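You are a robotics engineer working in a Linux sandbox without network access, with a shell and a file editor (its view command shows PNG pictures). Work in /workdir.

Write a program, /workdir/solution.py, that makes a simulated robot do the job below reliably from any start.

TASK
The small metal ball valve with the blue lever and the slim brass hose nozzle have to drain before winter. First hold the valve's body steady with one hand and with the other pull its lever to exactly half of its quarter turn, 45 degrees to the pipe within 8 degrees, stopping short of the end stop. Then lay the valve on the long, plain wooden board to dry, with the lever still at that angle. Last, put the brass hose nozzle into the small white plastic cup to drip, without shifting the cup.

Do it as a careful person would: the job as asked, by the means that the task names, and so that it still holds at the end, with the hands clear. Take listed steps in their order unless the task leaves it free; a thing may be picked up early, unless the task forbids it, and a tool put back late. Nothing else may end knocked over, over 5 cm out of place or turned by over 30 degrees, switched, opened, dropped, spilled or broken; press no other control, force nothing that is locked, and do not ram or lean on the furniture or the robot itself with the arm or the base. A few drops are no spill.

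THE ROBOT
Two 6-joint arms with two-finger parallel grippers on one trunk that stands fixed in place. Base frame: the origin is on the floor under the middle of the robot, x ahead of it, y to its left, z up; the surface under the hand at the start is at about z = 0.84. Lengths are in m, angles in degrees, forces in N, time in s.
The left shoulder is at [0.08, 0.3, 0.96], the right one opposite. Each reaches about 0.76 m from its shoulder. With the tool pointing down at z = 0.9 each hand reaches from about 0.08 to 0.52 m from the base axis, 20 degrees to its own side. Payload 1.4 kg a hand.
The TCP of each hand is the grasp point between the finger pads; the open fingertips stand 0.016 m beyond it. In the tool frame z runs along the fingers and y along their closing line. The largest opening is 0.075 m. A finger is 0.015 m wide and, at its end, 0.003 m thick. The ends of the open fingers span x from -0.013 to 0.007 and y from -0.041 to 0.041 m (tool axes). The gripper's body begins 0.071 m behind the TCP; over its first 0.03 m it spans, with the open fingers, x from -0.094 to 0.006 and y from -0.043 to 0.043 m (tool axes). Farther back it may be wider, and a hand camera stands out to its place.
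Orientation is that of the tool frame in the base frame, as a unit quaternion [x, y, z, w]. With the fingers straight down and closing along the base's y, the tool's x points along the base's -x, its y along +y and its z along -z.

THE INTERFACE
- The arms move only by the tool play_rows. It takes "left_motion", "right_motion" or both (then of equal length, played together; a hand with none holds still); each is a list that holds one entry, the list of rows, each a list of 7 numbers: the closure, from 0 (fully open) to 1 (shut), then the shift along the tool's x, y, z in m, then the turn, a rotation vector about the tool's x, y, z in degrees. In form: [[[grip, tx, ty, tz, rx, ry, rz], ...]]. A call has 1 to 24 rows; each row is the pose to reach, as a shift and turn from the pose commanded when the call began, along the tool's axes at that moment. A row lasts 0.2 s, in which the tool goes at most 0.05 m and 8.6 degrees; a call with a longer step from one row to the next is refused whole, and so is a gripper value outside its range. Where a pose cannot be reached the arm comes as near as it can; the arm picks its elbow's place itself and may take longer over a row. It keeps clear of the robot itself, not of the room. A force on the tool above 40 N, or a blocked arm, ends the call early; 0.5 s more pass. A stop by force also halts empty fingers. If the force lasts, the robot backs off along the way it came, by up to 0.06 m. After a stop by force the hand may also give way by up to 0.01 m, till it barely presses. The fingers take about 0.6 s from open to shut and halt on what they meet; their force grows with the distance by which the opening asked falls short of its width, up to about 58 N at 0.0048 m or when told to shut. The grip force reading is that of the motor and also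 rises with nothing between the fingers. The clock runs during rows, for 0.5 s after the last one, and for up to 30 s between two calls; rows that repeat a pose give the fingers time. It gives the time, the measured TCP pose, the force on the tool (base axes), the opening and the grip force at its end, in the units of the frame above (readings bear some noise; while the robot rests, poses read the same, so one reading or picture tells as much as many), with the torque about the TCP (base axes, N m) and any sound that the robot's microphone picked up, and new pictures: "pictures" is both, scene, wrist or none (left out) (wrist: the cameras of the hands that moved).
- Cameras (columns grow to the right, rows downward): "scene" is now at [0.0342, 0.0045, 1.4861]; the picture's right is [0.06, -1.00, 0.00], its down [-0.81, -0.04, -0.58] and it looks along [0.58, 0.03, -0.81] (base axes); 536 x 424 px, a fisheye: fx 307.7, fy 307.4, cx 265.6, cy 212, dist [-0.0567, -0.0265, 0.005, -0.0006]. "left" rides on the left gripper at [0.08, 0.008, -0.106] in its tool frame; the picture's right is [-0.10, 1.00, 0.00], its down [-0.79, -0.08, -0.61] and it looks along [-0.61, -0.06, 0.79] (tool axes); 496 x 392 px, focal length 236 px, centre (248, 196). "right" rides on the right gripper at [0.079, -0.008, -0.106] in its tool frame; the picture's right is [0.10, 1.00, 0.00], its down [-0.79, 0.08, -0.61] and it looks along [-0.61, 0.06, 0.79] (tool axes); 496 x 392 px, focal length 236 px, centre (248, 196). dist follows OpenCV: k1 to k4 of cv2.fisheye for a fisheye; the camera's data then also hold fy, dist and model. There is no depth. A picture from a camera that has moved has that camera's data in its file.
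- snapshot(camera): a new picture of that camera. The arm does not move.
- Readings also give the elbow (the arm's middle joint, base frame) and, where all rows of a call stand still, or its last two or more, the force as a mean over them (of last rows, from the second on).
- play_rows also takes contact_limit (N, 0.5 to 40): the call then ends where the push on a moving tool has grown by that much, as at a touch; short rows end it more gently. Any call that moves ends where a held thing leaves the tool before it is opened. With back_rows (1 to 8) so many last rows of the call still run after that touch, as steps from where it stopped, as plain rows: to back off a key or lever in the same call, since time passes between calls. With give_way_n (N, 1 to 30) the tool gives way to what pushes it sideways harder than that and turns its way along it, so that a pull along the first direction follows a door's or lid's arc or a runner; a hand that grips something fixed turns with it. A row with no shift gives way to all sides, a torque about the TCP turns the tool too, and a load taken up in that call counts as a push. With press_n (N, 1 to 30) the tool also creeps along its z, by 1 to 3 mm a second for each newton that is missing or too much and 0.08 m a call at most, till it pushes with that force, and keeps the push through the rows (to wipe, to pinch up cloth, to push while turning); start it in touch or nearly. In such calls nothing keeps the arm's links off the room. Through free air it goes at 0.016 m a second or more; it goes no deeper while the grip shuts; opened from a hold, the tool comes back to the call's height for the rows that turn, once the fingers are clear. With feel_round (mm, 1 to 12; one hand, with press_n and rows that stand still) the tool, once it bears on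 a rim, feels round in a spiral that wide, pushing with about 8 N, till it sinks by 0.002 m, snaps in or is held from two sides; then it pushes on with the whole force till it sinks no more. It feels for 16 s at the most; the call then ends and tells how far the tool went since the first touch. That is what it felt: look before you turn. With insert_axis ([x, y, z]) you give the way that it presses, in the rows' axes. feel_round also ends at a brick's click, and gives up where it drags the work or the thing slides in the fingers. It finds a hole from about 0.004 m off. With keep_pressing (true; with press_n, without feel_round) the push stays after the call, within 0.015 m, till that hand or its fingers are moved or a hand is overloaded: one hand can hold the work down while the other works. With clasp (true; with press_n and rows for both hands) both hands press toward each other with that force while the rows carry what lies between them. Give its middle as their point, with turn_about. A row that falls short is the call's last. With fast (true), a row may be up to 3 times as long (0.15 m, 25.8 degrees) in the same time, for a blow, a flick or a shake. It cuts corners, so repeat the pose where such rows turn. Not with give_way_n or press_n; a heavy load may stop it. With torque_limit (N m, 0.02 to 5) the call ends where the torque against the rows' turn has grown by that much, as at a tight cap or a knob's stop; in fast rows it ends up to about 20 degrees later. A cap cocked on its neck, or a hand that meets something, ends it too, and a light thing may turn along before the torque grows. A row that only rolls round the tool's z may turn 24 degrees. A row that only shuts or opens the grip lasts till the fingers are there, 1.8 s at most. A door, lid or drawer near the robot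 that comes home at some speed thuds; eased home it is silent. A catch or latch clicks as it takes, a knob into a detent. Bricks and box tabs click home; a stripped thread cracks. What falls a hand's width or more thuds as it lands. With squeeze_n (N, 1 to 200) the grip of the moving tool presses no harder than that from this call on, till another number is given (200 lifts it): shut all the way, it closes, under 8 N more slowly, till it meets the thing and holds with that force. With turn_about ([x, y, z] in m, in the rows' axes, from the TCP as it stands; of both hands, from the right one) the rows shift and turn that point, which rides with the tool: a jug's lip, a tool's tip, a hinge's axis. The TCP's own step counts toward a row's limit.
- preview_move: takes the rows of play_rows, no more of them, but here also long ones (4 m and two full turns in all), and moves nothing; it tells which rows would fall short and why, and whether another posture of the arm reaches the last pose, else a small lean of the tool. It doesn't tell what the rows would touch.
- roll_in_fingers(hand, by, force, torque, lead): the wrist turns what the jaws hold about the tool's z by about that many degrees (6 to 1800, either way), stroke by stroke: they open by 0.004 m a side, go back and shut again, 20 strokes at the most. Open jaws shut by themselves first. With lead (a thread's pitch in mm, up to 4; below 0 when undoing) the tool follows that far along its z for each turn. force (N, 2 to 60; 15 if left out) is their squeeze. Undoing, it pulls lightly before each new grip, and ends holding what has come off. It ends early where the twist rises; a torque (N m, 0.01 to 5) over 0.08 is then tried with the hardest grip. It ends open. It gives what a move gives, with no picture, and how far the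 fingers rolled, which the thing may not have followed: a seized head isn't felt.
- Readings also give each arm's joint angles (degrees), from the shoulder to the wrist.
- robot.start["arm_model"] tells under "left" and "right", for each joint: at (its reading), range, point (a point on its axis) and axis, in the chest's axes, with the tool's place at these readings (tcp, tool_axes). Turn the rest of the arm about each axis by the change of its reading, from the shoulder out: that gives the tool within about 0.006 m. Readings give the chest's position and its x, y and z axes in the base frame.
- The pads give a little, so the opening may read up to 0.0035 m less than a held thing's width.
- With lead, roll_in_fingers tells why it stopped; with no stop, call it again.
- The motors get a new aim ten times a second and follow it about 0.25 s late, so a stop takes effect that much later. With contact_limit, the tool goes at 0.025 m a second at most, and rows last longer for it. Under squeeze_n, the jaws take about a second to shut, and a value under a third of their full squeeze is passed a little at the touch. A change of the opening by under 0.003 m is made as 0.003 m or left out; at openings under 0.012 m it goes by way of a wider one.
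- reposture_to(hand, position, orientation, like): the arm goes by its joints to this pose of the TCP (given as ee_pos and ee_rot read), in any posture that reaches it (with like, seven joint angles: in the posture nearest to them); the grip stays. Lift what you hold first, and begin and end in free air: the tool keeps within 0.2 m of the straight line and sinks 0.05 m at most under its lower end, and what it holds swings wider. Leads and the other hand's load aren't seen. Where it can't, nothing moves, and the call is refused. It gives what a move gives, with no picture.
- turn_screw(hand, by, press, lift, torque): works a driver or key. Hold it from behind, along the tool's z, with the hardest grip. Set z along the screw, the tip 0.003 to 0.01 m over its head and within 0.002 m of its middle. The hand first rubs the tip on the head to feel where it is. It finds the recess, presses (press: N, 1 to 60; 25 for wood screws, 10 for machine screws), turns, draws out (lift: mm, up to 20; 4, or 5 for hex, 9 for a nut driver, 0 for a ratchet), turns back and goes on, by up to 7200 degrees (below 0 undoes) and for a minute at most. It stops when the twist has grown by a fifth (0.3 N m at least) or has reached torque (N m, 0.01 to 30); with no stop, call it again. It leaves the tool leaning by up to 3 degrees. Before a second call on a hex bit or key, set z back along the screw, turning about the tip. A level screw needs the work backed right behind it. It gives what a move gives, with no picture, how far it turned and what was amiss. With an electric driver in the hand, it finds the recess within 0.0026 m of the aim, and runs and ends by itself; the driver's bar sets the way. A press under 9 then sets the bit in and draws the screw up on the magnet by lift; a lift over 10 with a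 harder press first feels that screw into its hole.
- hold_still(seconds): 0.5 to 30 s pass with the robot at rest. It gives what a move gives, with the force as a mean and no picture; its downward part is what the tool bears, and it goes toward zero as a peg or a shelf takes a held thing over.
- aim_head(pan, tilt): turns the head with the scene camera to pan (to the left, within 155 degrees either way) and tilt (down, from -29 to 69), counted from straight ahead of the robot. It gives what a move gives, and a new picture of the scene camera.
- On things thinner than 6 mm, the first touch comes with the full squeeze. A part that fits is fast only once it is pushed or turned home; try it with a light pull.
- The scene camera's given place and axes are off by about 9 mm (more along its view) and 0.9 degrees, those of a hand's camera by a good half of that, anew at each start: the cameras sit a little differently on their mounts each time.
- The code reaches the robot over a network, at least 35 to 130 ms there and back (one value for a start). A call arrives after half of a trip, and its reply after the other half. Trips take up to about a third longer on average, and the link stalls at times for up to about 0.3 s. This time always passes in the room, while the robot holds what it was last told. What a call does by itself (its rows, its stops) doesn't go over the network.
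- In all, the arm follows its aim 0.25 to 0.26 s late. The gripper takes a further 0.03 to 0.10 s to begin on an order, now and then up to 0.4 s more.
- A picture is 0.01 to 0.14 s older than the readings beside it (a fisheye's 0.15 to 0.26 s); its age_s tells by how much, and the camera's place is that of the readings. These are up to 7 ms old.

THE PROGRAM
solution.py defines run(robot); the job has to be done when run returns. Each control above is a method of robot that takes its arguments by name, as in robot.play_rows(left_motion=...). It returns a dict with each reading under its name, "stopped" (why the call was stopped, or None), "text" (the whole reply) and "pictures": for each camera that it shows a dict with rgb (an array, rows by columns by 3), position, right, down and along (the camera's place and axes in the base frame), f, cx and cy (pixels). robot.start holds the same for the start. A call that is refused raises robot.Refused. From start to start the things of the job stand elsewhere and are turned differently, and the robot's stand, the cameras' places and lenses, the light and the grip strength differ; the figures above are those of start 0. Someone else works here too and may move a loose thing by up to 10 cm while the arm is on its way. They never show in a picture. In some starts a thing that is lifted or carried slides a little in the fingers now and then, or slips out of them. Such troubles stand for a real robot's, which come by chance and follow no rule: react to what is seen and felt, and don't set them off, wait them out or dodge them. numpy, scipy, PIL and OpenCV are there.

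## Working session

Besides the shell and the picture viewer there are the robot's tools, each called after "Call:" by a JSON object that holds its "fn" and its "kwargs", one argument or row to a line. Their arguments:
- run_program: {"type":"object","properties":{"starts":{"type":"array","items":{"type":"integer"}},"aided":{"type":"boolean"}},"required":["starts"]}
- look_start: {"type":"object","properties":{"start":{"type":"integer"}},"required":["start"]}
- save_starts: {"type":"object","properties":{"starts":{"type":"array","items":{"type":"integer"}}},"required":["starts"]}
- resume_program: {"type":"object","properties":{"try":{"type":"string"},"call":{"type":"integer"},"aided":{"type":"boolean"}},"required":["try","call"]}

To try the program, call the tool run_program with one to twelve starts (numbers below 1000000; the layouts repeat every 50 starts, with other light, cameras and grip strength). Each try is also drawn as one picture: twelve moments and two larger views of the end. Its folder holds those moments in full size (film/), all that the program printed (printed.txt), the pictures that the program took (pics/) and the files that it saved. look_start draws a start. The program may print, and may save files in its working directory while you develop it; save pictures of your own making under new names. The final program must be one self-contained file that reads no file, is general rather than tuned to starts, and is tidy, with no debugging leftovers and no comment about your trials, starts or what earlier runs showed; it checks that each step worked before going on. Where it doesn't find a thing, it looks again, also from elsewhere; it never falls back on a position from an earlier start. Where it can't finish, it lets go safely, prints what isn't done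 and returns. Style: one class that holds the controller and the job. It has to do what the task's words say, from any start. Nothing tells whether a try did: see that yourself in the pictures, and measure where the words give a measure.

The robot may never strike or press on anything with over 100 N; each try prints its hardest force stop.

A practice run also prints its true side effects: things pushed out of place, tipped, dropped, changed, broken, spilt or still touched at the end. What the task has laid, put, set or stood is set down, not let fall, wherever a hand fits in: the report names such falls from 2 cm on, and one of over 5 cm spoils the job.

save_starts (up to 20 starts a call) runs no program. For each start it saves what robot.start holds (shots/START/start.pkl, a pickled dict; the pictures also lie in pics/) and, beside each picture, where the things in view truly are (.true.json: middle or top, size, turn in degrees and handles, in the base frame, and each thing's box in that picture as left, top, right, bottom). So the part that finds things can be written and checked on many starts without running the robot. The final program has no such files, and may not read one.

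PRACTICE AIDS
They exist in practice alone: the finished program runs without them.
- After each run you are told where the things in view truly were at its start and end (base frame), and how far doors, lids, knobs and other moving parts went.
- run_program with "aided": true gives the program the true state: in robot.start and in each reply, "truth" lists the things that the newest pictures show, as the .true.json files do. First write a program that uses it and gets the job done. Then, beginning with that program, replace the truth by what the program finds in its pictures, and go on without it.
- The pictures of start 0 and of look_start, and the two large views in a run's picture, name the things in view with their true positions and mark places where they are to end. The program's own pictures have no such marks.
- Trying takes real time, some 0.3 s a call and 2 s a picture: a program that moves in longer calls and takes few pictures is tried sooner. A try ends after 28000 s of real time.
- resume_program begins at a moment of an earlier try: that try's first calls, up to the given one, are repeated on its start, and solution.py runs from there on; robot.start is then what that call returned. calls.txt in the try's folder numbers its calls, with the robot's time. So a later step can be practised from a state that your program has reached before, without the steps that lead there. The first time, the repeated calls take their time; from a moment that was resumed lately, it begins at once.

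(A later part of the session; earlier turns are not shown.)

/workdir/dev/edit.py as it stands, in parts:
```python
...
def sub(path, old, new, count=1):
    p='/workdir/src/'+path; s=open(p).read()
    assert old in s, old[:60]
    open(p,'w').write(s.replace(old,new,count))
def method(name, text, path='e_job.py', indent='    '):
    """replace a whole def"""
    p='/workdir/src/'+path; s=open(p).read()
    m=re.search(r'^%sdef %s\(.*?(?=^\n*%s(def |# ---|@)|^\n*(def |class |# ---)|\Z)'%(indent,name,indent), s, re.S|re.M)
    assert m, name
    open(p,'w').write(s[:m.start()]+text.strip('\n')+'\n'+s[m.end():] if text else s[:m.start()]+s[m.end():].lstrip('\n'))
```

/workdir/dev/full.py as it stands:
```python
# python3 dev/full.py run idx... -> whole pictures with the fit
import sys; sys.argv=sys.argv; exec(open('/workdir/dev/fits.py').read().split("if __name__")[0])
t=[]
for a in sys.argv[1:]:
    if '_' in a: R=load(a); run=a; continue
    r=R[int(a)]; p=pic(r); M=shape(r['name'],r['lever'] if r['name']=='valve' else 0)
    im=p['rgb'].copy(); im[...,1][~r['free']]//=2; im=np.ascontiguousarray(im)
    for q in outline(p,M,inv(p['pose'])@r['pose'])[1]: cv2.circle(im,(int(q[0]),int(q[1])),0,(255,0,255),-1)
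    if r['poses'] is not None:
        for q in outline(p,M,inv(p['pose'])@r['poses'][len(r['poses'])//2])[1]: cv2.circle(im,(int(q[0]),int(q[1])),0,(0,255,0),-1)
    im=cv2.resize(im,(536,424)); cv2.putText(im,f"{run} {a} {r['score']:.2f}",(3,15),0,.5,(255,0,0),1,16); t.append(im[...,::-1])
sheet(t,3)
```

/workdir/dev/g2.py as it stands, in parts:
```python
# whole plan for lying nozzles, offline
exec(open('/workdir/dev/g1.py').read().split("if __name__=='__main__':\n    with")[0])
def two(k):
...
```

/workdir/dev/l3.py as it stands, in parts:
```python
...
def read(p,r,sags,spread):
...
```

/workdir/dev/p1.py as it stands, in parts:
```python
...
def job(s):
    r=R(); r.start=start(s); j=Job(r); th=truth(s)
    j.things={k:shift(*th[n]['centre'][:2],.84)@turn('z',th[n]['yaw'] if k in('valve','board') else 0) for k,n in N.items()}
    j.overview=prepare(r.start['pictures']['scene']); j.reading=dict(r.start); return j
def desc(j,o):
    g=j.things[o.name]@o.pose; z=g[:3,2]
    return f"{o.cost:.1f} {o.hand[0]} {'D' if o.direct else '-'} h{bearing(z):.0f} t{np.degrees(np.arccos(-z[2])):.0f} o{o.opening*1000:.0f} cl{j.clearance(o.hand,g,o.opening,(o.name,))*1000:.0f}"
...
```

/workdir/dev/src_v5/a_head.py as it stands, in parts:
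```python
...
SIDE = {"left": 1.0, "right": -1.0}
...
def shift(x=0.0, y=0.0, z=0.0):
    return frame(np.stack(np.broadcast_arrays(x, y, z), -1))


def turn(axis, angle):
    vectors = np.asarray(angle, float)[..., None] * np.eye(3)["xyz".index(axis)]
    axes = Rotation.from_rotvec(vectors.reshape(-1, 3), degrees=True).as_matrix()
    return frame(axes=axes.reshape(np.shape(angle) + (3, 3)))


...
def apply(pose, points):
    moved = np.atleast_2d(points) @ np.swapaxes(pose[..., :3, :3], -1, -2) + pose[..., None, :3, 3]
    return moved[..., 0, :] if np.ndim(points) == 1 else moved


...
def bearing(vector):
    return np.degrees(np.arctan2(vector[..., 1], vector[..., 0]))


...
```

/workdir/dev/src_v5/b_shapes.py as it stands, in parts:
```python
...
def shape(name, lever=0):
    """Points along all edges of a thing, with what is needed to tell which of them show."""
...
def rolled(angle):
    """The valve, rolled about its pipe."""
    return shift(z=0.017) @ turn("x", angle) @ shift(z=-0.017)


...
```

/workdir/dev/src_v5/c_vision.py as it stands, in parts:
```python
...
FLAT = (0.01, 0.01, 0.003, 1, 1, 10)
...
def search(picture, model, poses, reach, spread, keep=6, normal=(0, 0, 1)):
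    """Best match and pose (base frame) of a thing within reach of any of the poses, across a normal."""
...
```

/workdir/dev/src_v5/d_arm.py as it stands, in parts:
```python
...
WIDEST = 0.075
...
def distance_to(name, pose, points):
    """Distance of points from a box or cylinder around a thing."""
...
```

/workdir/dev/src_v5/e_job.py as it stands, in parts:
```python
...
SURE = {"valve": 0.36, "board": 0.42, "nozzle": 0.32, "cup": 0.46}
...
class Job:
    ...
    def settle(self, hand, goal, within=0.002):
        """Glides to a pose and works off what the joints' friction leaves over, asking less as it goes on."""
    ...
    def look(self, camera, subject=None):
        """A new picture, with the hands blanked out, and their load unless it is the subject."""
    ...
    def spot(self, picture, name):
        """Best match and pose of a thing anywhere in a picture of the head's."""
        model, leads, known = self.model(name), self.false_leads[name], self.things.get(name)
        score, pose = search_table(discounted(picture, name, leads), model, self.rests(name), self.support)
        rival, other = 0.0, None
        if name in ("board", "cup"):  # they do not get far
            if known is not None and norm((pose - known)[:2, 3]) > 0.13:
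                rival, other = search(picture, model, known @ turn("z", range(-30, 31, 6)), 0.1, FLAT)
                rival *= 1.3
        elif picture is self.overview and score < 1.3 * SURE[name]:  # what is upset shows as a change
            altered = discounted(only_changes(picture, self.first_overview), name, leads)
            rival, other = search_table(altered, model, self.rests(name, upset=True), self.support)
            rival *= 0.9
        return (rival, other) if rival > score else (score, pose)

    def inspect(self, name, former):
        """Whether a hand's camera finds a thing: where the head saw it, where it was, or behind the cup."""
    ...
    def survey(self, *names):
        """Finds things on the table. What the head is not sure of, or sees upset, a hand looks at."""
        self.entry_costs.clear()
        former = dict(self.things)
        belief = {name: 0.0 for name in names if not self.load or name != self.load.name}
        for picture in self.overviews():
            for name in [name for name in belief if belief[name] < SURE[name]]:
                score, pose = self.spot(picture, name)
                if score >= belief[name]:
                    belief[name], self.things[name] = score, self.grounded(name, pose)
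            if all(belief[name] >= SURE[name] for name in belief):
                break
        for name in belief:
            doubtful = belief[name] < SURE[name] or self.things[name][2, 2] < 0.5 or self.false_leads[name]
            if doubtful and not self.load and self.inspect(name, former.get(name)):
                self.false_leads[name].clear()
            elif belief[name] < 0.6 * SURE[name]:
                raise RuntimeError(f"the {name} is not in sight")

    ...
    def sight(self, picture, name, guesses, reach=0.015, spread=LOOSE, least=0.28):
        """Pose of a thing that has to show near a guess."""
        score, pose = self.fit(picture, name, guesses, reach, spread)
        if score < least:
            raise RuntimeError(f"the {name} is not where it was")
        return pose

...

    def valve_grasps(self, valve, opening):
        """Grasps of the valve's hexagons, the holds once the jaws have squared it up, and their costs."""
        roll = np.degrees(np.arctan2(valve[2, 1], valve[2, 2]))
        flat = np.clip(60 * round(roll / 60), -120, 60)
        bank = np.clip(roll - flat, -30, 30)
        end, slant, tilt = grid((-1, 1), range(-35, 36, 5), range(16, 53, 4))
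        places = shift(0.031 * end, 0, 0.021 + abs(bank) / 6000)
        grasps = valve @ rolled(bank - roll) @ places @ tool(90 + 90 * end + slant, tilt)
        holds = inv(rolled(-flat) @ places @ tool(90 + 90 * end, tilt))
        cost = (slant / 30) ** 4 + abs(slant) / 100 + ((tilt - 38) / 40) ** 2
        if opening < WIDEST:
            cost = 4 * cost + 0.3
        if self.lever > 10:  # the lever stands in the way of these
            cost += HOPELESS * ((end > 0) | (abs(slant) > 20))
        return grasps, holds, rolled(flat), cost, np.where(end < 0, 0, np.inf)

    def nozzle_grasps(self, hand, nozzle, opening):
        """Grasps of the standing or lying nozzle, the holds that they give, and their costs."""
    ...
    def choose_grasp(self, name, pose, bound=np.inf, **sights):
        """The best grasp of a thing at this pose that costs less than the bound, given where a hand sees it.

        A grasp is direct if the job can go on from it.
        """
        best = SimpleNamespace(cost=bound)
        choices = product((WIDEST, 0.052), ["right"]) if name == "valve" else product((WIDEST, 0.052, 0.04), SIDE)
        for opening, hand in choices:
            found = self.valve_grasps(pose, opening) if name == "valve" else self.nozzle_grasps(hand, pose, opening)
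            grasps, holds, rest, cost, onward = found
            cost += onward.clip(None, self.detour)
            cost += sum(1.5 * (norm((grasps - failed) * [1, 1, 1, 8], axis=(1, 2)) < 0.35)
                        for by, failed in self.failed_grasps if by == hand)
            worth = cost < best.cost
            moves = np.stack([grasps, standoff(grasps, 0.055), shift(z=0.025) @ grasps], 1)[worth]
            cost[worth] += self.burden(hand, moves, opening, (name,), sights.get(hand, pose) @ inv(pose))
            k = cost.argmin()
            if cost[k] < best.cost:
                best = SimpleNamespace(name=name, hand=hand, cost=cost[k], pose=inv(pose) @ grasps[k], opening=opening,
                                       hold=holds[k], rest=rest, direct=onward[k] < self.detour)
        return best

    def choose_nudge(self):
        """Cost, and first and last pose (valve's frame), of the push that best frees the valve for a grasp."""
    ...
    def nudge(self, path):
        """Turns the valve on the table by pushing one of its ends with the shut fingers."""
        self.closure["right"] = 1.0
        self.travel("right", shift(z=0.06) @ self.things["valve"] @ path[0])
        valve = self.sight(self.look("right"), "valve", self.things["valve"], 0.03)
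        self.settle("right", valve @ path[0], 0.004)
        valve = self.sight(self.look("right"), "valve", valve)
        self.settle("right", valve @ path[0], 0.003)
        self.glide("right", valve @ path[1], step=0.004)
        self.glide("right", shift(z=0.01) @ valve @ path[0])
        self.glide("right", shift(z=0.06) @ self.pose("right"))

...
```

Call:
{"fn": "run_program", "kwargs": {
  "starts": [63,72,14,69,51,70,32,40],
  "aided": true
}}

```text
start 63: the program ran to its end; ended at 101 s after 43 calls; force stops 0; side effects: none; picture: runs/034_start63/film.png
truly, at the start (base frame, m): ball valve middle [0.678, 0.009, 0.862], turned -97.0 degrees; ball valve lever middle [0.676, -0.006, 0.888], turned to 0.0 degrees (shut 90.0, open 0.0); oak shelf board middle [0.464, 0.101, 0.85], turned 136.0 degrees; hose nozzle middle [0.713, 0.083, 0.882], turned 90.0 degrees; mixing cup middle [0.7, 0.194, 0.873], turned -16.0 degrees; chore list middle [0.585, -0.28, 0.84], its own corners [[0.634, -0.206, 0.84], [0.524, -0.215, 0.84], [0.536, -0.355, 0.84], [0.646, -0.345, 0.84]], 100% lying open; trailer hubcap middle [0.49, -0.55, 0.853], turned -90.0 degrees; wheel cloth middle [0.727, -0.447, 0.843], its own corners [[0.796, -0.522, 0.844], [0.799, -0.383, 0.843], [0.661, -0.375, 0.845], [0.658, -0.514, 0.843]], 100% lying open; tin of paste wax middle [0.78, -0.26, 0.853], turned 90.0 degrees; sanding block middle [0.79, -0.1, 0.855], turned 90.0 degrees
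truly, at the end (base frame, m): ball valve middle [0.648, 0.062, 0.862], turned -92.0 degrees; ball valve lever middle [0.648, 0.047, 0.888], turned to 0.0 degrees (shut 90.0, open 0.0); oak shelf board middle [0.464, 0.101, 0.85], turned 136.0 degrees; hose nozzle middle [0.713, 0.083, 0.882], turned 90.0 degrees; mixing cup middle [0.7, 0.194, 0.873], turned -16.0 degrees; trailer hubcap middle [0.49, -0.55, 0.853], turned -90.0 degrees; chore list middle [0.585, -0.28, 0.84], its own corners [[0.634, -0.206, 0.84], [0.524, -0.215, 0.84], [0.536, -0.355, 0.84], [0.646, -0.345, 0.84]], 100% lying open; wheel cloth middle [0.727, -0.447, 0.843], its own corners [[0.796, -0.522, 0.844], [0.799, -0.383, 0.843], [0.661, -0.375, 0.845], [0.658, -0.514, 0.843]], 100% lying open
truly, parts that move: ball valve lever turns from 90 (shut) to 0 (open) degrees: 0 at the start, 0 to 0 on the way, 0 at the end
Not done: setting the lever and laying the valve on the board; putting the nozzle into the cup (the valve is out of reach).

start 72: the program ran to its end; ended at 259 s after 164 calls; force stops 0; side effects: none; picture: runs/034_start72/film.png
truly, at the start (base frame, m): ball valve middle [0.645, -0.135, 0.862], turned -68.0 degrees; ball valve lever middle [0.651, -0.149, 0.888], turned to 0.0 degrees (shut 90.0, open 0.0); oak shelf board middle [0.494, 0.078, 0.85], turned 27.0 degrees; hose nozzle middle [0.617, -0.055, 0.882], turned -70.0 degrees; mixing cup middle [0.698, 0.0, 0.873], turned -149.0 degrees; chore list middle [0.585, -0.33, 0.84], its own corners [[0.634, -0.256, 0.84], [0.524, -0.265, 0.84], [0.536, -0.405, 0.84], [0.646, -0.395, 0.84]], 100% lying open; trailer hubcap middle [0.49, -0.6, 0.853], turned -90.0 degrees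; tin of paste wax middle [0.78, -0.31, 0.853], turned 90.0 degrees; wheel cloth middle [0.727, -0.497, 0.843], its own corners [[0.796, -0.572, 0.844], [0.799, -0.433, 0.843], [0.661, -0.425, 0.845], [0.658, -0.564, 0.843]], 100% lying open; sanding block middle [0.79, -0.15, 0.855], turned 90.0 degrees
truly, at the end (base frame, m): ball valve middle [0.501, 0.071, 0.882], turned 38.0 degrees; ball valve lever middle [0.516, 0.069, 0.908], turned to 45.5 degrees (shut 90.0, open 0.0); oak shelf board middle [0.494, 0.078, 0.85], turned 27.0 degrees; hose nozzle middle [0.697, 0.0, 0.887], turned -80.0 degrees; mixing cup middle [0.698, 0.0, 0.873], turned -149.0 degrees; chore list middle [0.585, -0.33, 0.84], its own corners [[0.634, -0.256, 0.84], [0.524, -0.265, 0.84], [0.536, -0.405, 0.84], [0.646, -0.395, 0.84]], 100% lying open; trailer hubcap middle [0.49, -0.6, 0.853], turned -90.0 degrees
truly, parts that move: ball valve lever turns from 90 (shut) to 0 (open) degrees: 0 at the start, 0 to 45.5 on the way, 45.5 at the end
Done.

start 14: the program ran to its end; ended at 762 s after 333 calls; force stops 0; side effects: none; picture: runs/034_start14/film.png
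truly, at the start (base frame, m): ball valve middle [0.594, -0.086, 0.862], turned 120.0 degrees; ball valve lever middle [0.587, -0.073, 0.888], turned to 0.0 degrees (shut 90.0, open 0.0); oak shelf board middle [0.498, 0.093, 0.85], turned -178.0 degrees; hose nozzle middle [0.622, 0.004, 0.882], turned 17.0 degrees; mixing cup middle [0.568, 0.202, 0.873], turned 9.0 degrees; chore list middle [0.585, -0.28, 0.84], its own corners [[0.634, -0.206, 0.84], [0.524, -0.215, 0.84], [0.536, -0.355, 0.84], [0.646, -0.345, 0.84]], 100% lying open; trailer hubcap middle [0.49, -0.55, 0.853], turned -90.0 degrees; wheel cloth middle [0.727, -0.447, 0.843], its own corners [[0.796, -0.522, 0.844], [0.799, -0.383, 0.843], [0.661, -0.375, 0.845], [0.658, -0.514, 0.843]], 100% lying open; tin of paste wax middle [0.78, -0.26, 0.853], turned 90.0 degrees; waxing brush middle [0.77, 0.142, 0.882], turned 90.0 degrees; sanding block middle [0.79, -0.1, 0.855], turned 90.0 degrees
truly, at the end (base frame, m): ball valve middle [0.446, 0.171, 0.868], turned 58.0 degrees; ball valve lever middle [0.472, 0.172, 0.882], turned to 45.7 degrees (shut 90.0, open 0.0); oak shelf board middle [0.498, 0.093, 0.85], turned -178.0 degrees; hose nozzle middle [0.622, 0.004, 0.882], turned 17.0 degrees; mixing cup middle [0.568, 0.202, 0.873], turned 9.0 degrees; trailer hubcap middle [0.49, -0.55, 0.853], turned -90.0 degrees; chore list middle [0.585, -0.28, 0.84], its own corners [[0.634, -0.206, 0.84], [0.524, -0.215, 0.84], [0.536, -0.355, 0.84], [0.646, -0.345, 0.84]], 100% lying open; wheel cloth middle [0.727, -0.447, 0.843], its own corners [[0.796, -0.522, 0.844], [0.799, -0.383, 0.843], [0.661, -0.375, 0.845], [0.658, -0.514, 0.843]], 100% lying open
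truly, parts that move: ball valve lever turns from 90 (shut) to 0 (open) degrees: 0 at the start, 0 to 45.8 on the way, 45.7 at the end
Not done: setting the lever and laying the valve on the board; putting the nozzle into the cup (the valve is not where it was).

start 69: the program ran to its end; ended at 202 s after 141 calls; force stops 0; side effects: none; picture: runs/034_start69/film.png
truly, at the start (base frame, m): ball valve middle [0.5, -0.101, 0.862], turned -78.0 degrees; ball valve lever middle [0.503, -0.116, 0.888], turned to 0.0 degrees (shut 90.0, open 0.0); oak shelf board middle [0.464, 0.041, 0.85], turned -178.0 degrees; hose nozzle middle [0.566, -0.06, 0.882], turned -10.0 degrees; mixing cup middle [0.56, 0.14, 0.873], turned 90.0 degrees; chore list middle [0.535, -0.33, 0.84], its own corners [[0.584, -0.256, 0.84], [0.474, -0.265, 0.84], [0.486, -0.405, 0.84], [0.596, -0.395, 0.84]], 100% lying open; trailer hubcap middle [0.44, -0.6, 0.853], turned -90.0 degrees; tin of paste wax middle [0.73, -0.31, 0.853], turned 90.0 degrees; wheel cloth middle [0.677, -0.497, 0.843], its own corners [[0.746, -0.572, 0.844], [0.749, -0.433, 0.843], [0.611, -0.425, 0.845], [0.608, -0.564, 0.843]], 100% lying open; sanding block middle [0.74, -0.15, 0.855], turned 90.0 degrees; waxing brush middle [0.72, 0.087, 0.882], turned 90.0 degrees
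truly, at the end (base frame, m): ball valve middle [0.469, 0.042, 0.882], turned 0.0 degrees; ball valve lever middle [0.48, 0.032, 0.908], turned to 41.7 degrees (shut 90.0, open 0.0); oak shelf board middle [0.464, 0.041, 0.85], turned -178.0 degrees; hose nozzle middle [0.559, 0.134, 0.887], turned -69.0 degrees; mixing cup middle [0.562, 0.138, 0.873], turned 90.0 degrees; chore list middle [0.535, -0.33, 0.84], its own corners [[0.584, -0.256, 0.84], [0.474, -0.265, 0.84], [0.486, -0.405, 0.84], [0.596, -0.395, 0.84]], 100% lying open; trailer hubcap middle [0.44, -0.6, 0.853], turned -90.0 degrees; wheel cloth middle [0.677, -0.497, 0.843], its own corners [[0.746, -0.572, 0.844], [0.749, -0.433, 0.843], [0.611, -0.425, 0.845], [0.608, -0.564, 0.843]], 100% lying open; tin of paste wax middle [0.73, -0.31, 0.853], turned 90.0 degrees
truly, parts that move: ball valve lever turns from 90 (shut) to 0 (open) degrees: 0 at the start, 0 to 41.7 on the way, 41.7 at the end
Done.

start 51: the program ran to its end; ended at 181 s after 117 calls; force stops 0; side effects: none; picture: runs/034_start51/film.png
truly, at the start (base frame, m): ball valve middle [0.617, -0.078, 0.862], turned 20.0 degrees; ball valve lever middle [0.631, -0.073, 0.888], turned to 0.0 degrees (shut 90.0, open 0.0); oak shelf board middle [0.456, 0.076, 0.85], turned 62.0 degrees; hose nozzle middle [0.709, 0.034, 0.882], turned -7.0 degrees; mixing cup middle [0.61, 0.083, 0.873], turned -31.0 degrees; chore list middle [0.585, -0.28, 0.84], its own corners [[0.634, -0.206, 0.84], [0.524, -0.215, 0.84], [0.536, -0.355, 0.84], [0.646, -0.345, 0.84]], 100% lying open; trailer hubcap middle [0.49, -0.55, 0.853], turned -90.0 degrees; wheel cloth middle [0.727, -0.447, 0.843], its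 own corners [[0.796, -0.522, 0.844], [0.799, -0.383, 0.843], [0.661, -0.375, 0.845], [0.658, -0.514, 0.843]], 100% lying open; tin of paste wax middle [0.78, -0.26, 0.853], turned 90.0 degrees; sanding block middle [0.79, -0.1, 0.855], turned 90.0 degrees; waxing brush middle [0.77, 0.053, 0.882], turned 90.0 degrees
truly, at the end (base frame, m): ball valve middle [0.464, 0.083, 0.882], turned 49.0 degrees; ball valve lever middle [0.479, 0.084, 0.908], turned to 44.5 degrees (shut 90.0, open 0.0); oak shelf board middle [0.456, 0.076, 0.85], turned 62.0 degrees; hose nozzle middle [0.611, 0.078, 0.887], turned -76.0 degrees; mixing cup middle [0.612, 0.081, 0.873], turned -28.0 degrees; trailer hubcap middle [0.49, -0.55, 0.853], turned -90.0 degrees; chore list middle [0.585, -0.28, 0.84], its own corners [[0.634, -0.206, 0.84], [0.524, -0.215, 0.84], [0.536, -0.355, 0.84], [0.646, -0.345, 0.84]], 100% lying open; wheel cloth middle [0.727, -0.447, 0.843], its own corners [[0.796, -0.522, 0.844], [0.799, -0.383, 0.843], [0.661, -0.375, 0.845], [0.658, -0.514, 0.843]], 100% lying open
truly, parts that move: ball valve lever turns from 90 (shut) to 0 (open) degrees: 0 at the start, 0 to 44.5 on the way, 44.5 at the end
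Done.

start 70: the program ran to its end; ended at 244 s after 167 calls; force stops 0; side effects: none; picture: runs/034_start70/film.png
truly, at the start (base frame, m): ball valve middle [0.513, -0.108, 0.862], turned 55.0 degrees; ball valve lever middle [0.522, -0.096, 0.888], turned to 0.0 degrees (shut 90.0, open 0.0); oak shelf board middle [0.471, 0.032, 0.85], turned -173.0 degrees; hose nozzle middle [0.664, -0.053, 0.882], turned -99.0 degrees; mixing cup middle [0.621, 0.173, 0.873], turned 57.0 degrees; chore list middle [0.585, -0.28, 0.84], its own corners [[0.634, -0.206, 0.84], [0.524, -0.215, 0.84], [0.536, -0.355, 0.84], [0.646, -0.345, 0.84]], 100% lying open; trailer hubcap middle [0.49, -0.55, 0.853], turned -90.0 degrees; wheel cloth middle [0.727, -0.447, 0.843], its own corners [[0.796, -0.522, 0.844], [0.799, -0.383, 0.843], [0.661, -0.375, 0.845], [0.658, -0.514, 0.843]], 100% lying open; tin of paste wax middle [0.78, -0.26, 0.853], turned 90.0 degrees; waxing brush middle [0.743, 0.107, 0.882], turned 90.0 degrees; sanding block middle [0.79, -0.1, 0.855], turned 90.0 degrees
truly, at the end (base frame, m): ball valve middle [0.442, 0.039, 0.882], turned 4.0 degrees; ball valve lever middle [0.453, 0.029, 0.908], turned to 43.4 degrees (shut 90.0, open 0.0); oak shelf board middle [0.471, 0.032, 0.85], turned -173.0 degrees; hose nozzle middle [0.624, 0.176, 0.887], turned -61.0 degrees; mixing cup middle [0.622, 0.172, 0.873], turned 57.0 degrees; trailer hubcap middle [0.49, -0.55, 0.853], turned -90.0 degrees; chore list middle [0.585, -0.28, 0.84], its own corners [[0.634, -0.206, 0.84], [0.524, -0.215, 0.84], [0.536, -0.355, 0.84], [0.646, -0.345, 0.84]], 100% lying open; wheel cloth middle [0.727, -0.447, 0.843], its own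 corners [[0.796, -0.522, 0.844], [0.799, -0.383, 0.843], [0.661, -0.375, 0.845], [0.658, -0.514, 0.843]], 100% lying open
truly, parts that move: ball valve lever turns from 90 (shut) to 0 (open) degrees: 0 at the start, 0 to 43.4 on the way, 43.4 at the end
Done.

start 32: the program ran to its end; ended at 267 s after 159 calls; force stops 0; side effects: none; picture: runs/034_start32/film.png
truly, at the start (base frame, m): ball valve middle [0.5, -0.073, 0.862], turned -30.0 degrees; ball valve lever middle [0.513, -0.081, 0.888], turned to 0.0 degrees (shut 90.0, open 0.0); oak shelf board middle [0.443, 0.107, 0.85], turned 78.0 degrees; hose nozzle middle [0.63, 0.086, 0.882], turned -110.0 degrees; mixing cup middle [0.596, 0.014, 0.873], turned -88.0 degrees; chore list middle [0.535, -0.33, 0.84], its own corners [[0.584, -0.256, 0.84], [0.474, -0.265, 0.84], [0.486, -0.405, 0.84], [0.596, -0.395, 0.84]], 100% lying open; trailer hubcap middle [0.44, -0.6, 0.853], turned -90.0 degrees; tin of paste wax middle [0.73, -0.31, 0.853], turned 90.0 degrees; wheel cloth middle [0.677, -0.497, 0.843], its own corners [[0.746, -0.572, 0.844], [0.749, -0.433, 0.843], [0.611, -0.425, 0.845], [0.608, -0.564, 0.843]], 100% lying open; sanding block middle [0.74, -0.15, 0.855], turned 90.0 degrees; waxing brush middle [0.72, 0.019, 0.882], turned 90.0 degrees
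truly, at the end (base frame, m): ball valve middle [0.446, 0.113, 0.882], turned 81.0 degrees; ball valve lever middle [0.459, 0.121, 0.908], turned to 45.6 degrees (shut 90.0, open 0.0); oak shelf board middle [0.443, 0.107, 0.85], turned 78.0 degrees; hose nozzle middle [0.603, 0.011, 0.887], turned -111.0 degrees; mixing cup middle [0.597, 0.013, 0.873], turned -88.0 degrees; chore list middle [0.535, -0.33, 0.84], its own corners [[0.584, -0.256, 0.84], [0.474, -0.265, 0.84], [0.486, -0.405, 0.84], [0.596, -0.395, 0.84]], 100% lying open; trailer hubcap middle [0.44, -0.6, 0.853], turned -90.0 degrees; wheel cloth middle [0.677, -0.497, 0.843], its own corners [[0.746, -0.572, 0.844], [0.749, -0.433, 0.843], [0.611, -0.425, 0.845], [0.608, -0.564, 0.843]], 100% lying open; tin of paste wax middle [0.73, -0.31, 0.853], turned 90.0 degrees
truly, parts that move: ball valve lever turns from 90 (shut) to 0 (open) degrees: 0 at the start, 0 to 45.6 on the way, 45.6 at the end
Done.

start 40: the program ran to its end; ended at 375 s after 252 calls; force stops 0; side effects: none; picture: runs/034_start40/film.png
truly, at the start (base frame, m): ball valve middle [0.54, -0.118, 0.862], turned -122.0 degrees; ball valve lever middle [0.532, -0.131, 0.888], turned to 0.0 degrees (shut 90.0, open 0.0); oak shelf board middle [0.493, 0.09, 0.85], turned -77.0 degrees; hose nozzle middle [0.712, -0.109, 0.882], turned -165.0 degrees; mixing cup middle [0.673, 0.141, 0.873], turned -25.0 degrees; chore list middle [0.585, -0.33, 0.84], its own corners [[0.634, -0.256, 0.84], [0.524, -0.265, 0.84], [0.536, -0.405, 0.84], [0.646, -0.395, 0.84]], 100% lying open; trailer hubcap middle [0.49, -0.6, 0.853], turned -90.0 degrees; tin of paste wax middle [0.78, -0.31, 0.853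], turned 90.0 degrees; wheel cloth middle [0.727, -0.497, 0.843], its own corners [[0.796, -0.572, 0.844], [0.799, -0.433, 0.843], [0.661, -0.425, 0.845], [0.658, -0.564, 0.843]], 100% lying open; sanding block middle [0.79, -0.15, 0.855], turned 90.0 degrees
truly, at the end (base frame, m): ball valve middle [0.494, 0.097, 0.882], turned 57.0 degrees; ball valve lever middle [0.509, 0.101, 0.908], turned to 43.5 degrees (shut 90.0, open 0.0); oak shelf board middle [0.493, 0.09, 0.85], turned -77.0 degrees; hose nozzle middle [0.669, 0.142, 0.887], turned -122.0 degrees; mixing cup middle [0.673, 0.141, 0.873], turned -25.0 degrees; chore list middle [0.585, -0.33, 0.84], its own corners [[0.634, -0.256, 0.84], [0.524, -0.265, 0.84], [0.536, -0.405, 0.84], [0.646, -0.395, 0.84]], 100% lying open; trailer hubcap middle [0.49, -0.6, 0.853], turned -90.0 degrees
truly, parts that move: ball valve lever turns from 90 (shut) to 0 (open) degrees: 0 at the start, 0 to 43.5 on the way, 43.5 at the end
Done.
```

```bash
cd /workdir && python3 dev/sum.py 034 | cut -c1-420 | head -70
```

```text
034_start14 Not done cup 0
   NUDGE 
   !33 pick/nudge: the valve is not where it was
   NUDGE 
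   !58 pick/nudge: the valve is not where it was
   NUDGE take:v,r,c0.07,o75,D h[-31 0 20|42 w26] L1/0.0 L45/45.8 h[-32 0 20|42 w26] rel(z0.883 t5) 
   !194 lay_valve: the valve is not on the board
   take:v,r,c8.20,o52,D h[-27 -1 17|49 w26] L44/45.7 h[-31 -1 17|47 w26] 
   !293 lay_valve/set_down/lower: nothing is there to bear the valve
   rel(z0.883 t1) take:v,r,c9.42,o75,D h[-32 0 21|36 w26] L46/45.7 h[-29 0 20|36 w26] rel(z0.882 t3) 
   !420 lay_valve: the valve is not on the board
   
   !454 pick/find: the valve is not where it was
   
   !478 pick/find: the valve is not where it was
   
   !499 pick/find: the valve is not where it was
  
034_start32 Done. cup 1
   take:v,r,c0.17,o75,D 
   !34 pick/take: the valve is not where it was
   take:v,r,c0.00,o75,D h[-30 0 17|41 w26] L0/0.0 L45/45.6 h[-30 0 18|46 w26] rel(z0.883 t4) take:n,l,c1.09,o40,D ~~ STOP stopped in row 7 (lef 
   !171 pick/take: the nozzle slipped
   
   !190 pick/find: the nozzle is not where it was
   take:n,l,c1.30,o75,D h[1 -1 58|65 w17] h[1 -2 58|66 w17] rel(z0.887 t3)
034_start40 Done. cup 0
   take:v,r,c3.00,o75,- 
   !31 pick/take: the valve is not where it was
   take:v,r,c3.00,o75,- h[29 0 23|35 w26] h[31 0 24|41 w26] rel(z0.863 t3) take:v,r,c0.40,o75,D h[-30 0 22|29 w26] L0/0.0 L44/43.5 h[-30 0 21|30 w26] rel(z0.884 t7) take:n,r,c3.06,o75,- h[0 0 59|58 w18] h[0 -1 59|59 w18] rel(z0.884 t8) take:n,l,c0.23,o75,D h[3 -1 63|59 w16] 
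   !296 stand_nozzle/find_cup: the cup is not where it was
   
   !314 stand_nozzle/find_cup: the cup is not where it was
   rel(z0.883 t2) take:n,l,c0.79,o75,D h[1 0 61|65 w17] h[1 0 61|66 w17] rel(z0.887 t4)
034_start51 Done. cup 3
   take:v,r,c0.00,o75,D h[-35 -1 21|57 w26] L2/0.0 L42/44.5 h[-36 -1 22|68 w26] rel(z0.888 t12) take:n,l,c12.19,o75,D h[6 0 58|66 w16] h[7 -1 58|69 w16] rel(z0.888 t4)
034_start63 Not done cup 0
   take:v,r,c12.47,o75,- 
   !33 pick/take: the valve is not where it was
   
   !47 pick: the valve is out of reach
   
   !59 pick: the valve is out of reach
   
   !71 pick: the valve is out of reach
   
   !83 pick: the valve is out of reach
   
   !95 pick: the valve is out of reach
   
   !107 pick: the valve is out of reach
   
   !119 pick: the valve is out of reach
  
034_start69 Done. cup 3
   take:v,r,c2.48,o75,D h[-31 0 22|40 w26] L0/0.0 L42/41.7 h[-33 0 22|43 w26] rel(z0.882 t1) take:n,l,c0.00,o75,D h[2 -1 66|48 w15] h[7 -4 63|46 w15] rel(z0.888 t5)
034_start70 Done. cup 1
   take:v,r,c0.00,o75,D h[-31 0 18|39 w26] L2/0.0 L42/43.4 h[-30 0 18|47 w26] rel(z0.884 t6) take:n,r,c3.02,o75,- h[0 0 63|55 w18] h[1 0 63|55 w17] rel(z0.883 t3) take:n,l,c0.14,o75,D h[3 -1 64|56 w16] h[4 -1 63|59 w16] rel(z0.887 t2)
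034_start72 Done. cup 0
   NUDGE take:v,r,c3.24,o75,- h[30 0 17|42 w26] h[32 0 18|45 w26] rel(z0.863 t3) take:v,r,c0.32,o75,D h[-28 0 19|29 w26] L0/0.0 L46/45.5 h[-29 0 20|28 w26] rel(z0.883 t1) take:n,r,c0.83,o75,D h[1 0 60|61 w18] h[0 0 60|61 w18] rel(z0.887 t1)
```

```bash
cd /workdir && sed -n 10,36p runs/034_start14/log.txt | cut -c1-140; echo ...; sed -n 150,215p runs/034_start14/log.txt | grep -v '^ *\. ' | cut -c1-140
```

```text
travel r [400 -170 1010|-155 12 180] miss [-2, 0, 8] clear 160 #8
travel r [330 -360 1030|180 10 180] miss [3, 4, -4] clear 169 #10
mount [ 0.7  4.6 -5.3] [5.6 5.3 3.4]
> drain_valve t=13 #10
  > survey board valve nozzle cup t=13 #10
    fit0 board 0.58 [521 104 839|2 1 0] d [11, 24, -1]
    fit1 valve 0.46 [614 -78 840|120 0 0] d [24, 2, 0]
    fit2 nozzle 0.69 [640 13 841|0 0 0] d [-30, 13, 1]
    fit3 cup 0.59 [584 215 841|0 0 0] d [-6, -25, 1]
  board[521 104 840|2 0 0] valve[614 -78 840|120 0 0] nozzle[640 13 840|0 0 0] cup[584 215 840|0 0 0]
  > pick valve t=14 #12
    choose_grasp <valve right c5.61 o75 - [31 0 21|30 48 180]>
    travel r [543 -21 943|150 48 180] miss [-2, 1, 8] clear 54 #13
    fit4 valve 0.67 [592 -85 835|119 -2 0] d [-22, -8, -5]
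    = find [592 -85 835|119 -2 0]
    head_error [0.022, 0.008, 0.0] [592 -86 840|119 0 0]
    choose_grasp <valve right c5.15 o75 - [31 0 21|30 48 180]>
    = choose_nudge (1.617 arr)
    > nudge arr t=24 #14
      travel r [541 -74 923|169 42 180] miss [0, 1, -6] clear 18 #15
      fit5 valve 0.67 [594 -87 836|119 -2 -1] d [2, -2, -4]
      settle r [543 -77 860|168 41 178] miss [0, -1, -1] clear 2 #18
      fit6 valve 0.24 [598 -90 832|118 2 0] d [3, -1, -4]
      ! drain_valve/pick/nudge: RuntimeError('the valve is not where it was')
> recover t=28 #19
  grip r 0.0399
  travel r [330 -360 1030|180 10 180] miss [-1, 3, 3] clear 175 #23
...
    travel l [330 360 1030|180 10 180] miss [-3, 0, -2] clear 170 #94
  > lay_valve t=163 #94
    = choose_rest [492 92 860|2 0 0]
       TRUE ball valve ([0.504, 0.111, 0.987], 23.0, 6)
       TRUE ball valve ([0.491, 0.095, 0.937], 5.0, 3)
    travel r [462 91 925|-178 42 180] miss [-3, 0, 10] clear 54 #96
    fit35 valve 0.41 [492 93 914|3 -1 0] d [1, 0, 9]
    hold [-32 0 20|180 42 179] 0.0257
       TRUE ball valve ([0.492, 0.096, 0.916], 5.0, 4)
    settle r [460 91 910|-178 42 179] miss [1, 0, 3] clear 33 #98
    > set_down [492 92 860|2 0 0] t=172 #98
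      > lower [460 91 880|-178 42 179] t=172 #98
           TRUE ball valve ([0.493, 0.097, 0.908], 5.0, 4)
           TRUE ball valve ([0.491, 0.095, 0.893], 5.0, 4)
           TRUE ball valve ([0.492, 0.096, 0.894], 5.0, 4)
           TRUE ball valve ([0.491, 0.095, 0.887], 5.0, 4)
           TRUE ball valve ([0.491, 0.095, 0.883], 5.0, 4)
           TRUE ball valve ([0.493, 0.097, 0.883], 5.0, 5)
           TRUE ball valve ([0.495, 0.098, 0.884], 4.0, 6)
         TRUE ball valve ([0.496, 0.099, 0.882], 4.0, 0)
      grip r 0.0307
      grip r 0.0498
    > survey board valve t=185 #108
      travel r [330 -360 1030|180 10 180] miss [-4, 0, 3] clear 175 #109
      fit36 board 0.40 [492 93 841|2 -1 0] d [-18, 13, 1]
      fit37 valve 0.57 [494 98 860|5 0 0] d [-16, 18, 0]
      fit38 board 0.36 [414 123 840|92 0 0] d [-16, -37, 0]
      fit39 board 0.31 [428 125 839|94 0 0] d [-2, -35, -1]
      > inspect board [492 92 840|2 0 0] t=202 #115
        travel r [479 33 951|-62 10 -158] miss [-4, 0, 3] clear 48 #117
        fit40 board 0.32 [495 92 837|0 1 2] d [3, -1, -3]
        travel r [330 -360 1030|180 10 180] miss [7, 1, -3] clear 169 #120
        travel r [423 55 938|-81 -1 -138] miss [1, -5, 2] clear 40 #121
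        fit41 board 0.36 [440 160 807|92 2 3] d [-52, 68, -19]
        travel r [330 -360 1030|180 10 180] miss [8, 3, -1] clear 171 #123
      = inspect True
    board[440 161 840|92 0 0] nozzle[622 3 840|0 0 0] cup[565 204 840|0 0 0] valve[494 98 860|5 0 0]
    ! drain_valve/lay_valve: RuntimeError('the valve is not on the board')
> recover t=230 #123
> drain_valve t=231 #124
  > survey board valve nozzle cup t=231 #124
    fit42 board 0.37 [415 124 840|91 0 0] d [-15, -36, 0]
    fit43 valve 0.53 [509 103 840|5 0 0] d [-1, 23, 0]
    fit44 nozzle 0.72 [622 4 840|0 0 0] d [-48, -156, 0]
    fit45 cup 0.64 [564 205 842|0 0 0] d [-26, -35, 2]
    fit46 board 0.34 [500 92 840|3 0 0] d [-10, 12, 0]
    fit47 board 0.35 [424 124 840|98 0 0] d [-6, -36, 0]
    > inspect board [440 161 840|92 0 0] t=244 #130
      travel l [416 133 968|-94 -18 178] miss [-3, 2, 2] clear 63 #131
      fit48 board 0.38 [434 103 857|88 0 -2] d [19, -21, 3]
      travel l [330 360 1030|180 10 180] miss [5, -3, -4] clear 168 #133
      travel l [434 155 968|46 -18 178] miss [-4, 3, 0] clear 60 #135
      fit49 board 0.46 [489 178 818|179 -1 3] d [49, 18, -8]
      travel l [330 360 1030|180 10 180] miss [3, 0, -2] clear 171 #138
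    = inspect True
  board[490 179 840|179 0 0] nozzle[622 4 840|0 0 0] cup[564 205 840|0 0 0] valve[509 103 840|5 0 0]
  > pick valve t=273 #138
    choose_grasp <valve right c7.45 o52 D [-31 0 21|-170 52 -180]>
    travel r [413 83 939|-165 52 180] miss [3, -2, 9] clear 63 #139
```

```bash
cd /workdir && python3 dev/full.py 034_start14 0 36 38 40 41 6
```

```text
(no output)
```

View /workdir/pics/m.png

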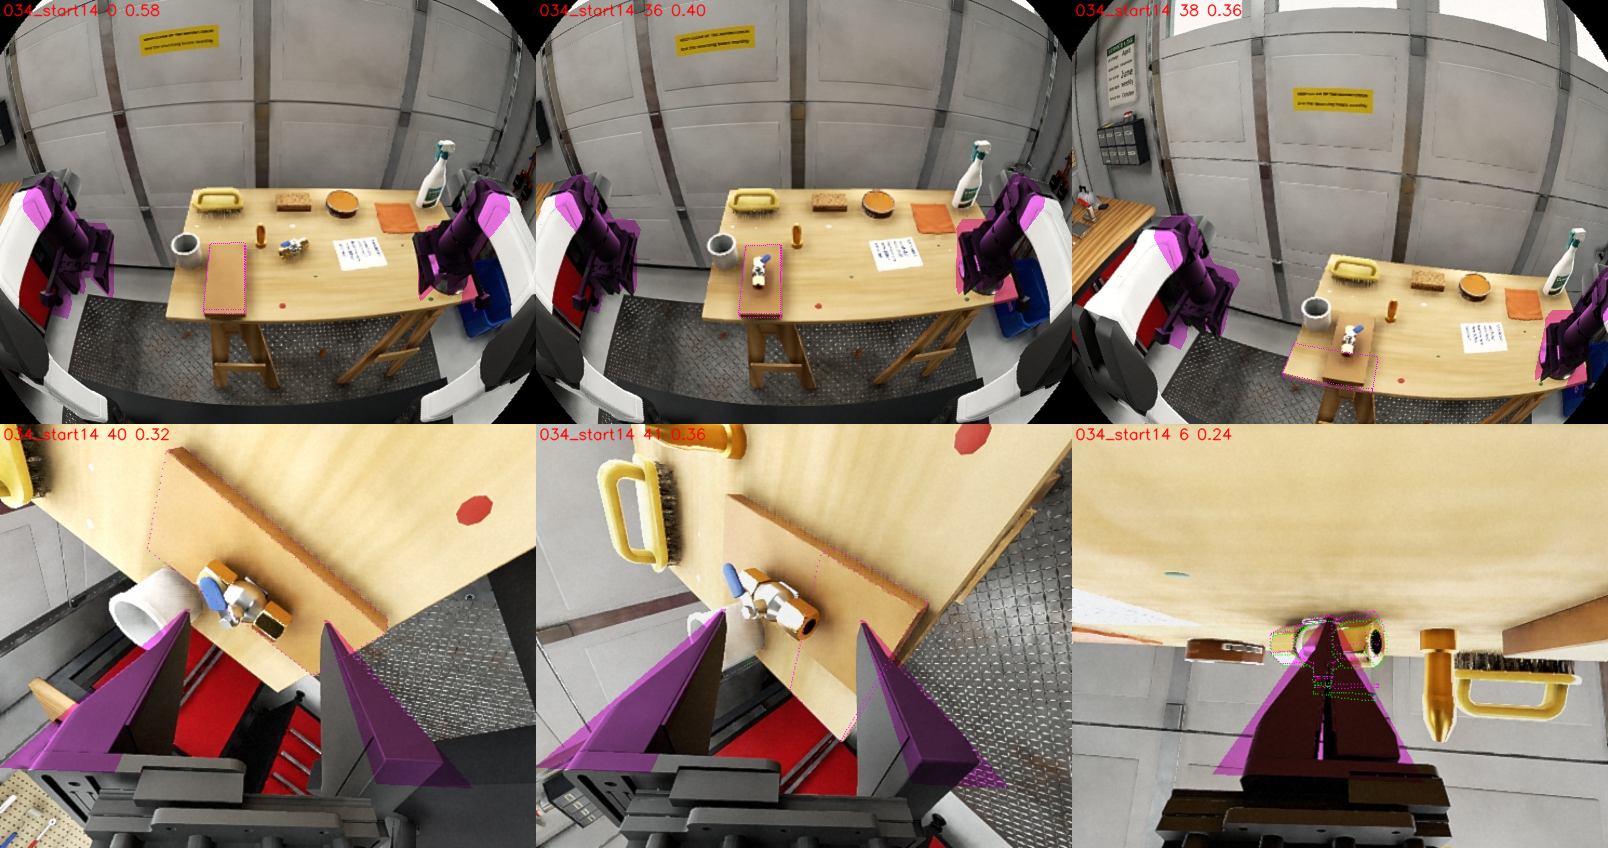

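```bash
cd /workdir && cat > /tmp/e.py <<'EOF'
import sys; sys.path.insert(0,'/workdir/dev')
from edit import *
sub('e_job.py','''        if name in ("board", "cup"):  # they do not get far
            if known is not None and norm((pose - known)[:2, 3]) > 0.13:
                rival, other = search(picture, model, known @ turn("z", range(-30, 31, 6)), 0.1, FLAT)
                rival *= 1.3
        elif picture is self.overview and score < 1.3 * SURE[name]:  # what is upset shows as a change
''','''        if name in ("board", "cup"):
            if known is not None:  # they do not get far
                rival, other = search(picture, model, known @ turn("z", range(-30, 31, 6)), 0.1, FLAT)
                rival *= 1.3
        elif picture is self.overview and score < 1.3 * SURE[name]:  # what is upset shows as a change
''')
sub('e_job.py','if doubtful and not self.load and self.inspect(name, former.get(name)):','if doubtful and name != "board" and not self.load and self.inspect(name, former.get(name)):')
sub('e_job.py','''valve = self.sight(self.look("right"), "valve", valve)
        self.settle("right", valve @ path[0], 0.003)''','''valve = self.sight(self.look("right"), "valve", valve, least=0.18)  # the fingers hide much of it
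        self.settle("right", valve @ path[0], 0.003)''')
sub('e_job.py','''        choices = product((WIDEST, 0.052), ["right"]) if name == "valve" else product((WIDEST, 0.052, 0.04), SIDE)
        for opening, hand in choices:
            found = self.valve_grasps(pose, opening) if name == "valve" else self.nozzle_grasps(hand, pose, opening)
            grasps, holds, rest, cost, onward = found
''','''        family = self.valve_grasps if name == "valve" else self.nozzle_grasps
        for opening, hand in product((WIDEST, 0.052, 0.04)[:2 if name == "valve" else 3], SIDE):
            grasps, holds, rest, cost, onward = family(hand, pose, opening)
''')
sub('e_job.py','def valve_grasps(self, valve, opening):','def valve_grasps(self, hand, valve, opening):')
sub('e_job.py','''        return grasps, holds, rolled(flat), cost, np.where(end < 0, 0, np.inf)''','''        return grasps, holds, rolled(flat), cost + 0.3 * (hand == "left"), np.where((end < 0) & (hand == "right"), 0, np.inf)''')
EOF
python3 /tmp/e.py
cat > dev/g3.py <<'EOF'
# valve moved by someone, offline
exec(open('/workdir/dev/p1.py').read().split("if __name__")[0])
from multiprocessing import Pool
def one(k):
    s=k%50; j=job(s); rng=np.random.default_rng(k); V=j.things['valve']
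    for _ in range(999*(k>=50)):
        a=rng.uniform(0,7); r=rng.uniform(.04,.1); P=shift(r*np.cos(a),r*np.sin(a))@V@turn('z',rng.uniform(-15,15))
        if P[0,3]<.70 and min(distance_to(n,p,apply(P,shape('valve')['corners'])).min() for n,p in j.things.items() if n!='valve')>.01: j.things['valve']=P; break
    P=j.things['valve']; o=j.choose_grasp('valve',P); n=j.choose_nudge()[0] if o.cost>4.5 else 99
    return min(o.cost,n),f'{k} s{s} {P[0,3]:.3f} {P[1,3]:.3f} y{bearing(P[:3,0]):.0f} :: '+desc(j,o)+f' nudge {n:.1f}'
if __name__=='__main__':
    with Pool(2) as p: out=p.map(one,range(250))
    for part in (out[:50],out[50:]):
        c=np.array([o[0] for o in part]); print(len(c),[(t,int((c<t).sum())) for t in (1,3,4,5,6,8,12,30)])
        for o in sorted(part,key=lambda o:-o[0])[:int(sys.argv[1])]: print(o[1])
EOF
export OMP_NUM_THREADS=1 OPENBLAS_NUM_THREADS=1; time timeout 550 python3 dev/g3.py 9
```

```text
50 [(1, 21), (3, 28), (4, 48), (5, 49), (6, 49), (8, 49), (12, 49), (30, 50)]
13 s13 0.678 0.009 y-97 :: 13.5 r - h48 t52 o75 cl2 nudge 13.8
22 s22 0.645 -0.135 y-68 :: 16.2 r D h-33 t52 o75 cl-9 nudge 5.0
45 s45 0.569 -0.073 y-84 :: 3.7 r - h76 t44 o75 cl16 nudge 99.0
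43 s43 0.559 -0.123 y-154 :: 3.5 r - h11 t28 o75 cl16 nudge 99.0
8 s8 0.655 -0.067 y-112 :: 3.5 r - h48 t44 o75 cl21 nudge 99.0
42 s42 0.580 -0.068 y-87 :: 3.3 r - h78 t44 o75 cl21 nudge 99.0
0 s0 0.577 -0.099 y-89 :: 3.2 r - h81 t44 o75 cl21 nudge 99.0
35 s35 0.651 -0.061 y172 :: 3.1 r - h-8 t44 o75 cl21 nudge 99.0
16 s16 0.584 -0.123 y177 :: 3.0 r - h-3 t36 o75 cl24 nudge 99.0
200 [(1, 73), (3, 95), (4, 177), (5, 186), (6, 192), (8, 199), (12, 200), (30, 200)]
218 s18 0.676 -0.098 y103 :: 56.2 r D h68 t52 o75 cl2 nudge 8.2
95 s45 0.606 0.005 y-75 :: 7.3 l - h-55 t40 o75 cl1 nudge 7.5
195 s45 0.600 -0.001 y-82 :: 6.9 l - h-52 t36 o75 cl3 nudge 7.3
214 s14 0.662 -0.083 y130 :: 20.0 r - h-20 t52 o52 cl-6 nudge 6.3
164 s14 0.616 -0.040 y134 :: 12.9 r - h-11 t44 o75 cl-3 nudge 6.3
145 s45 0.579 0.019 y-79 :: 10.0 l - h-69 t32 o75 cl-1 nudge 6.2
150 s0 0.673 -0.096 y-80 :: 49.1 r - h65 t52 o75 cl2 nudge 6.1
72 s22 0.682 -0.151 y-76 :: 61.1 r D h-41 t52 o75 cl-4 nudge 6.0
249 s49 0.696 -0.063 y76 :: 5.8 r D h41 t52 o75 cl2 nudge 55.2
real	0m10.117s
user	0m14.476s
sys	0m2.248s
```

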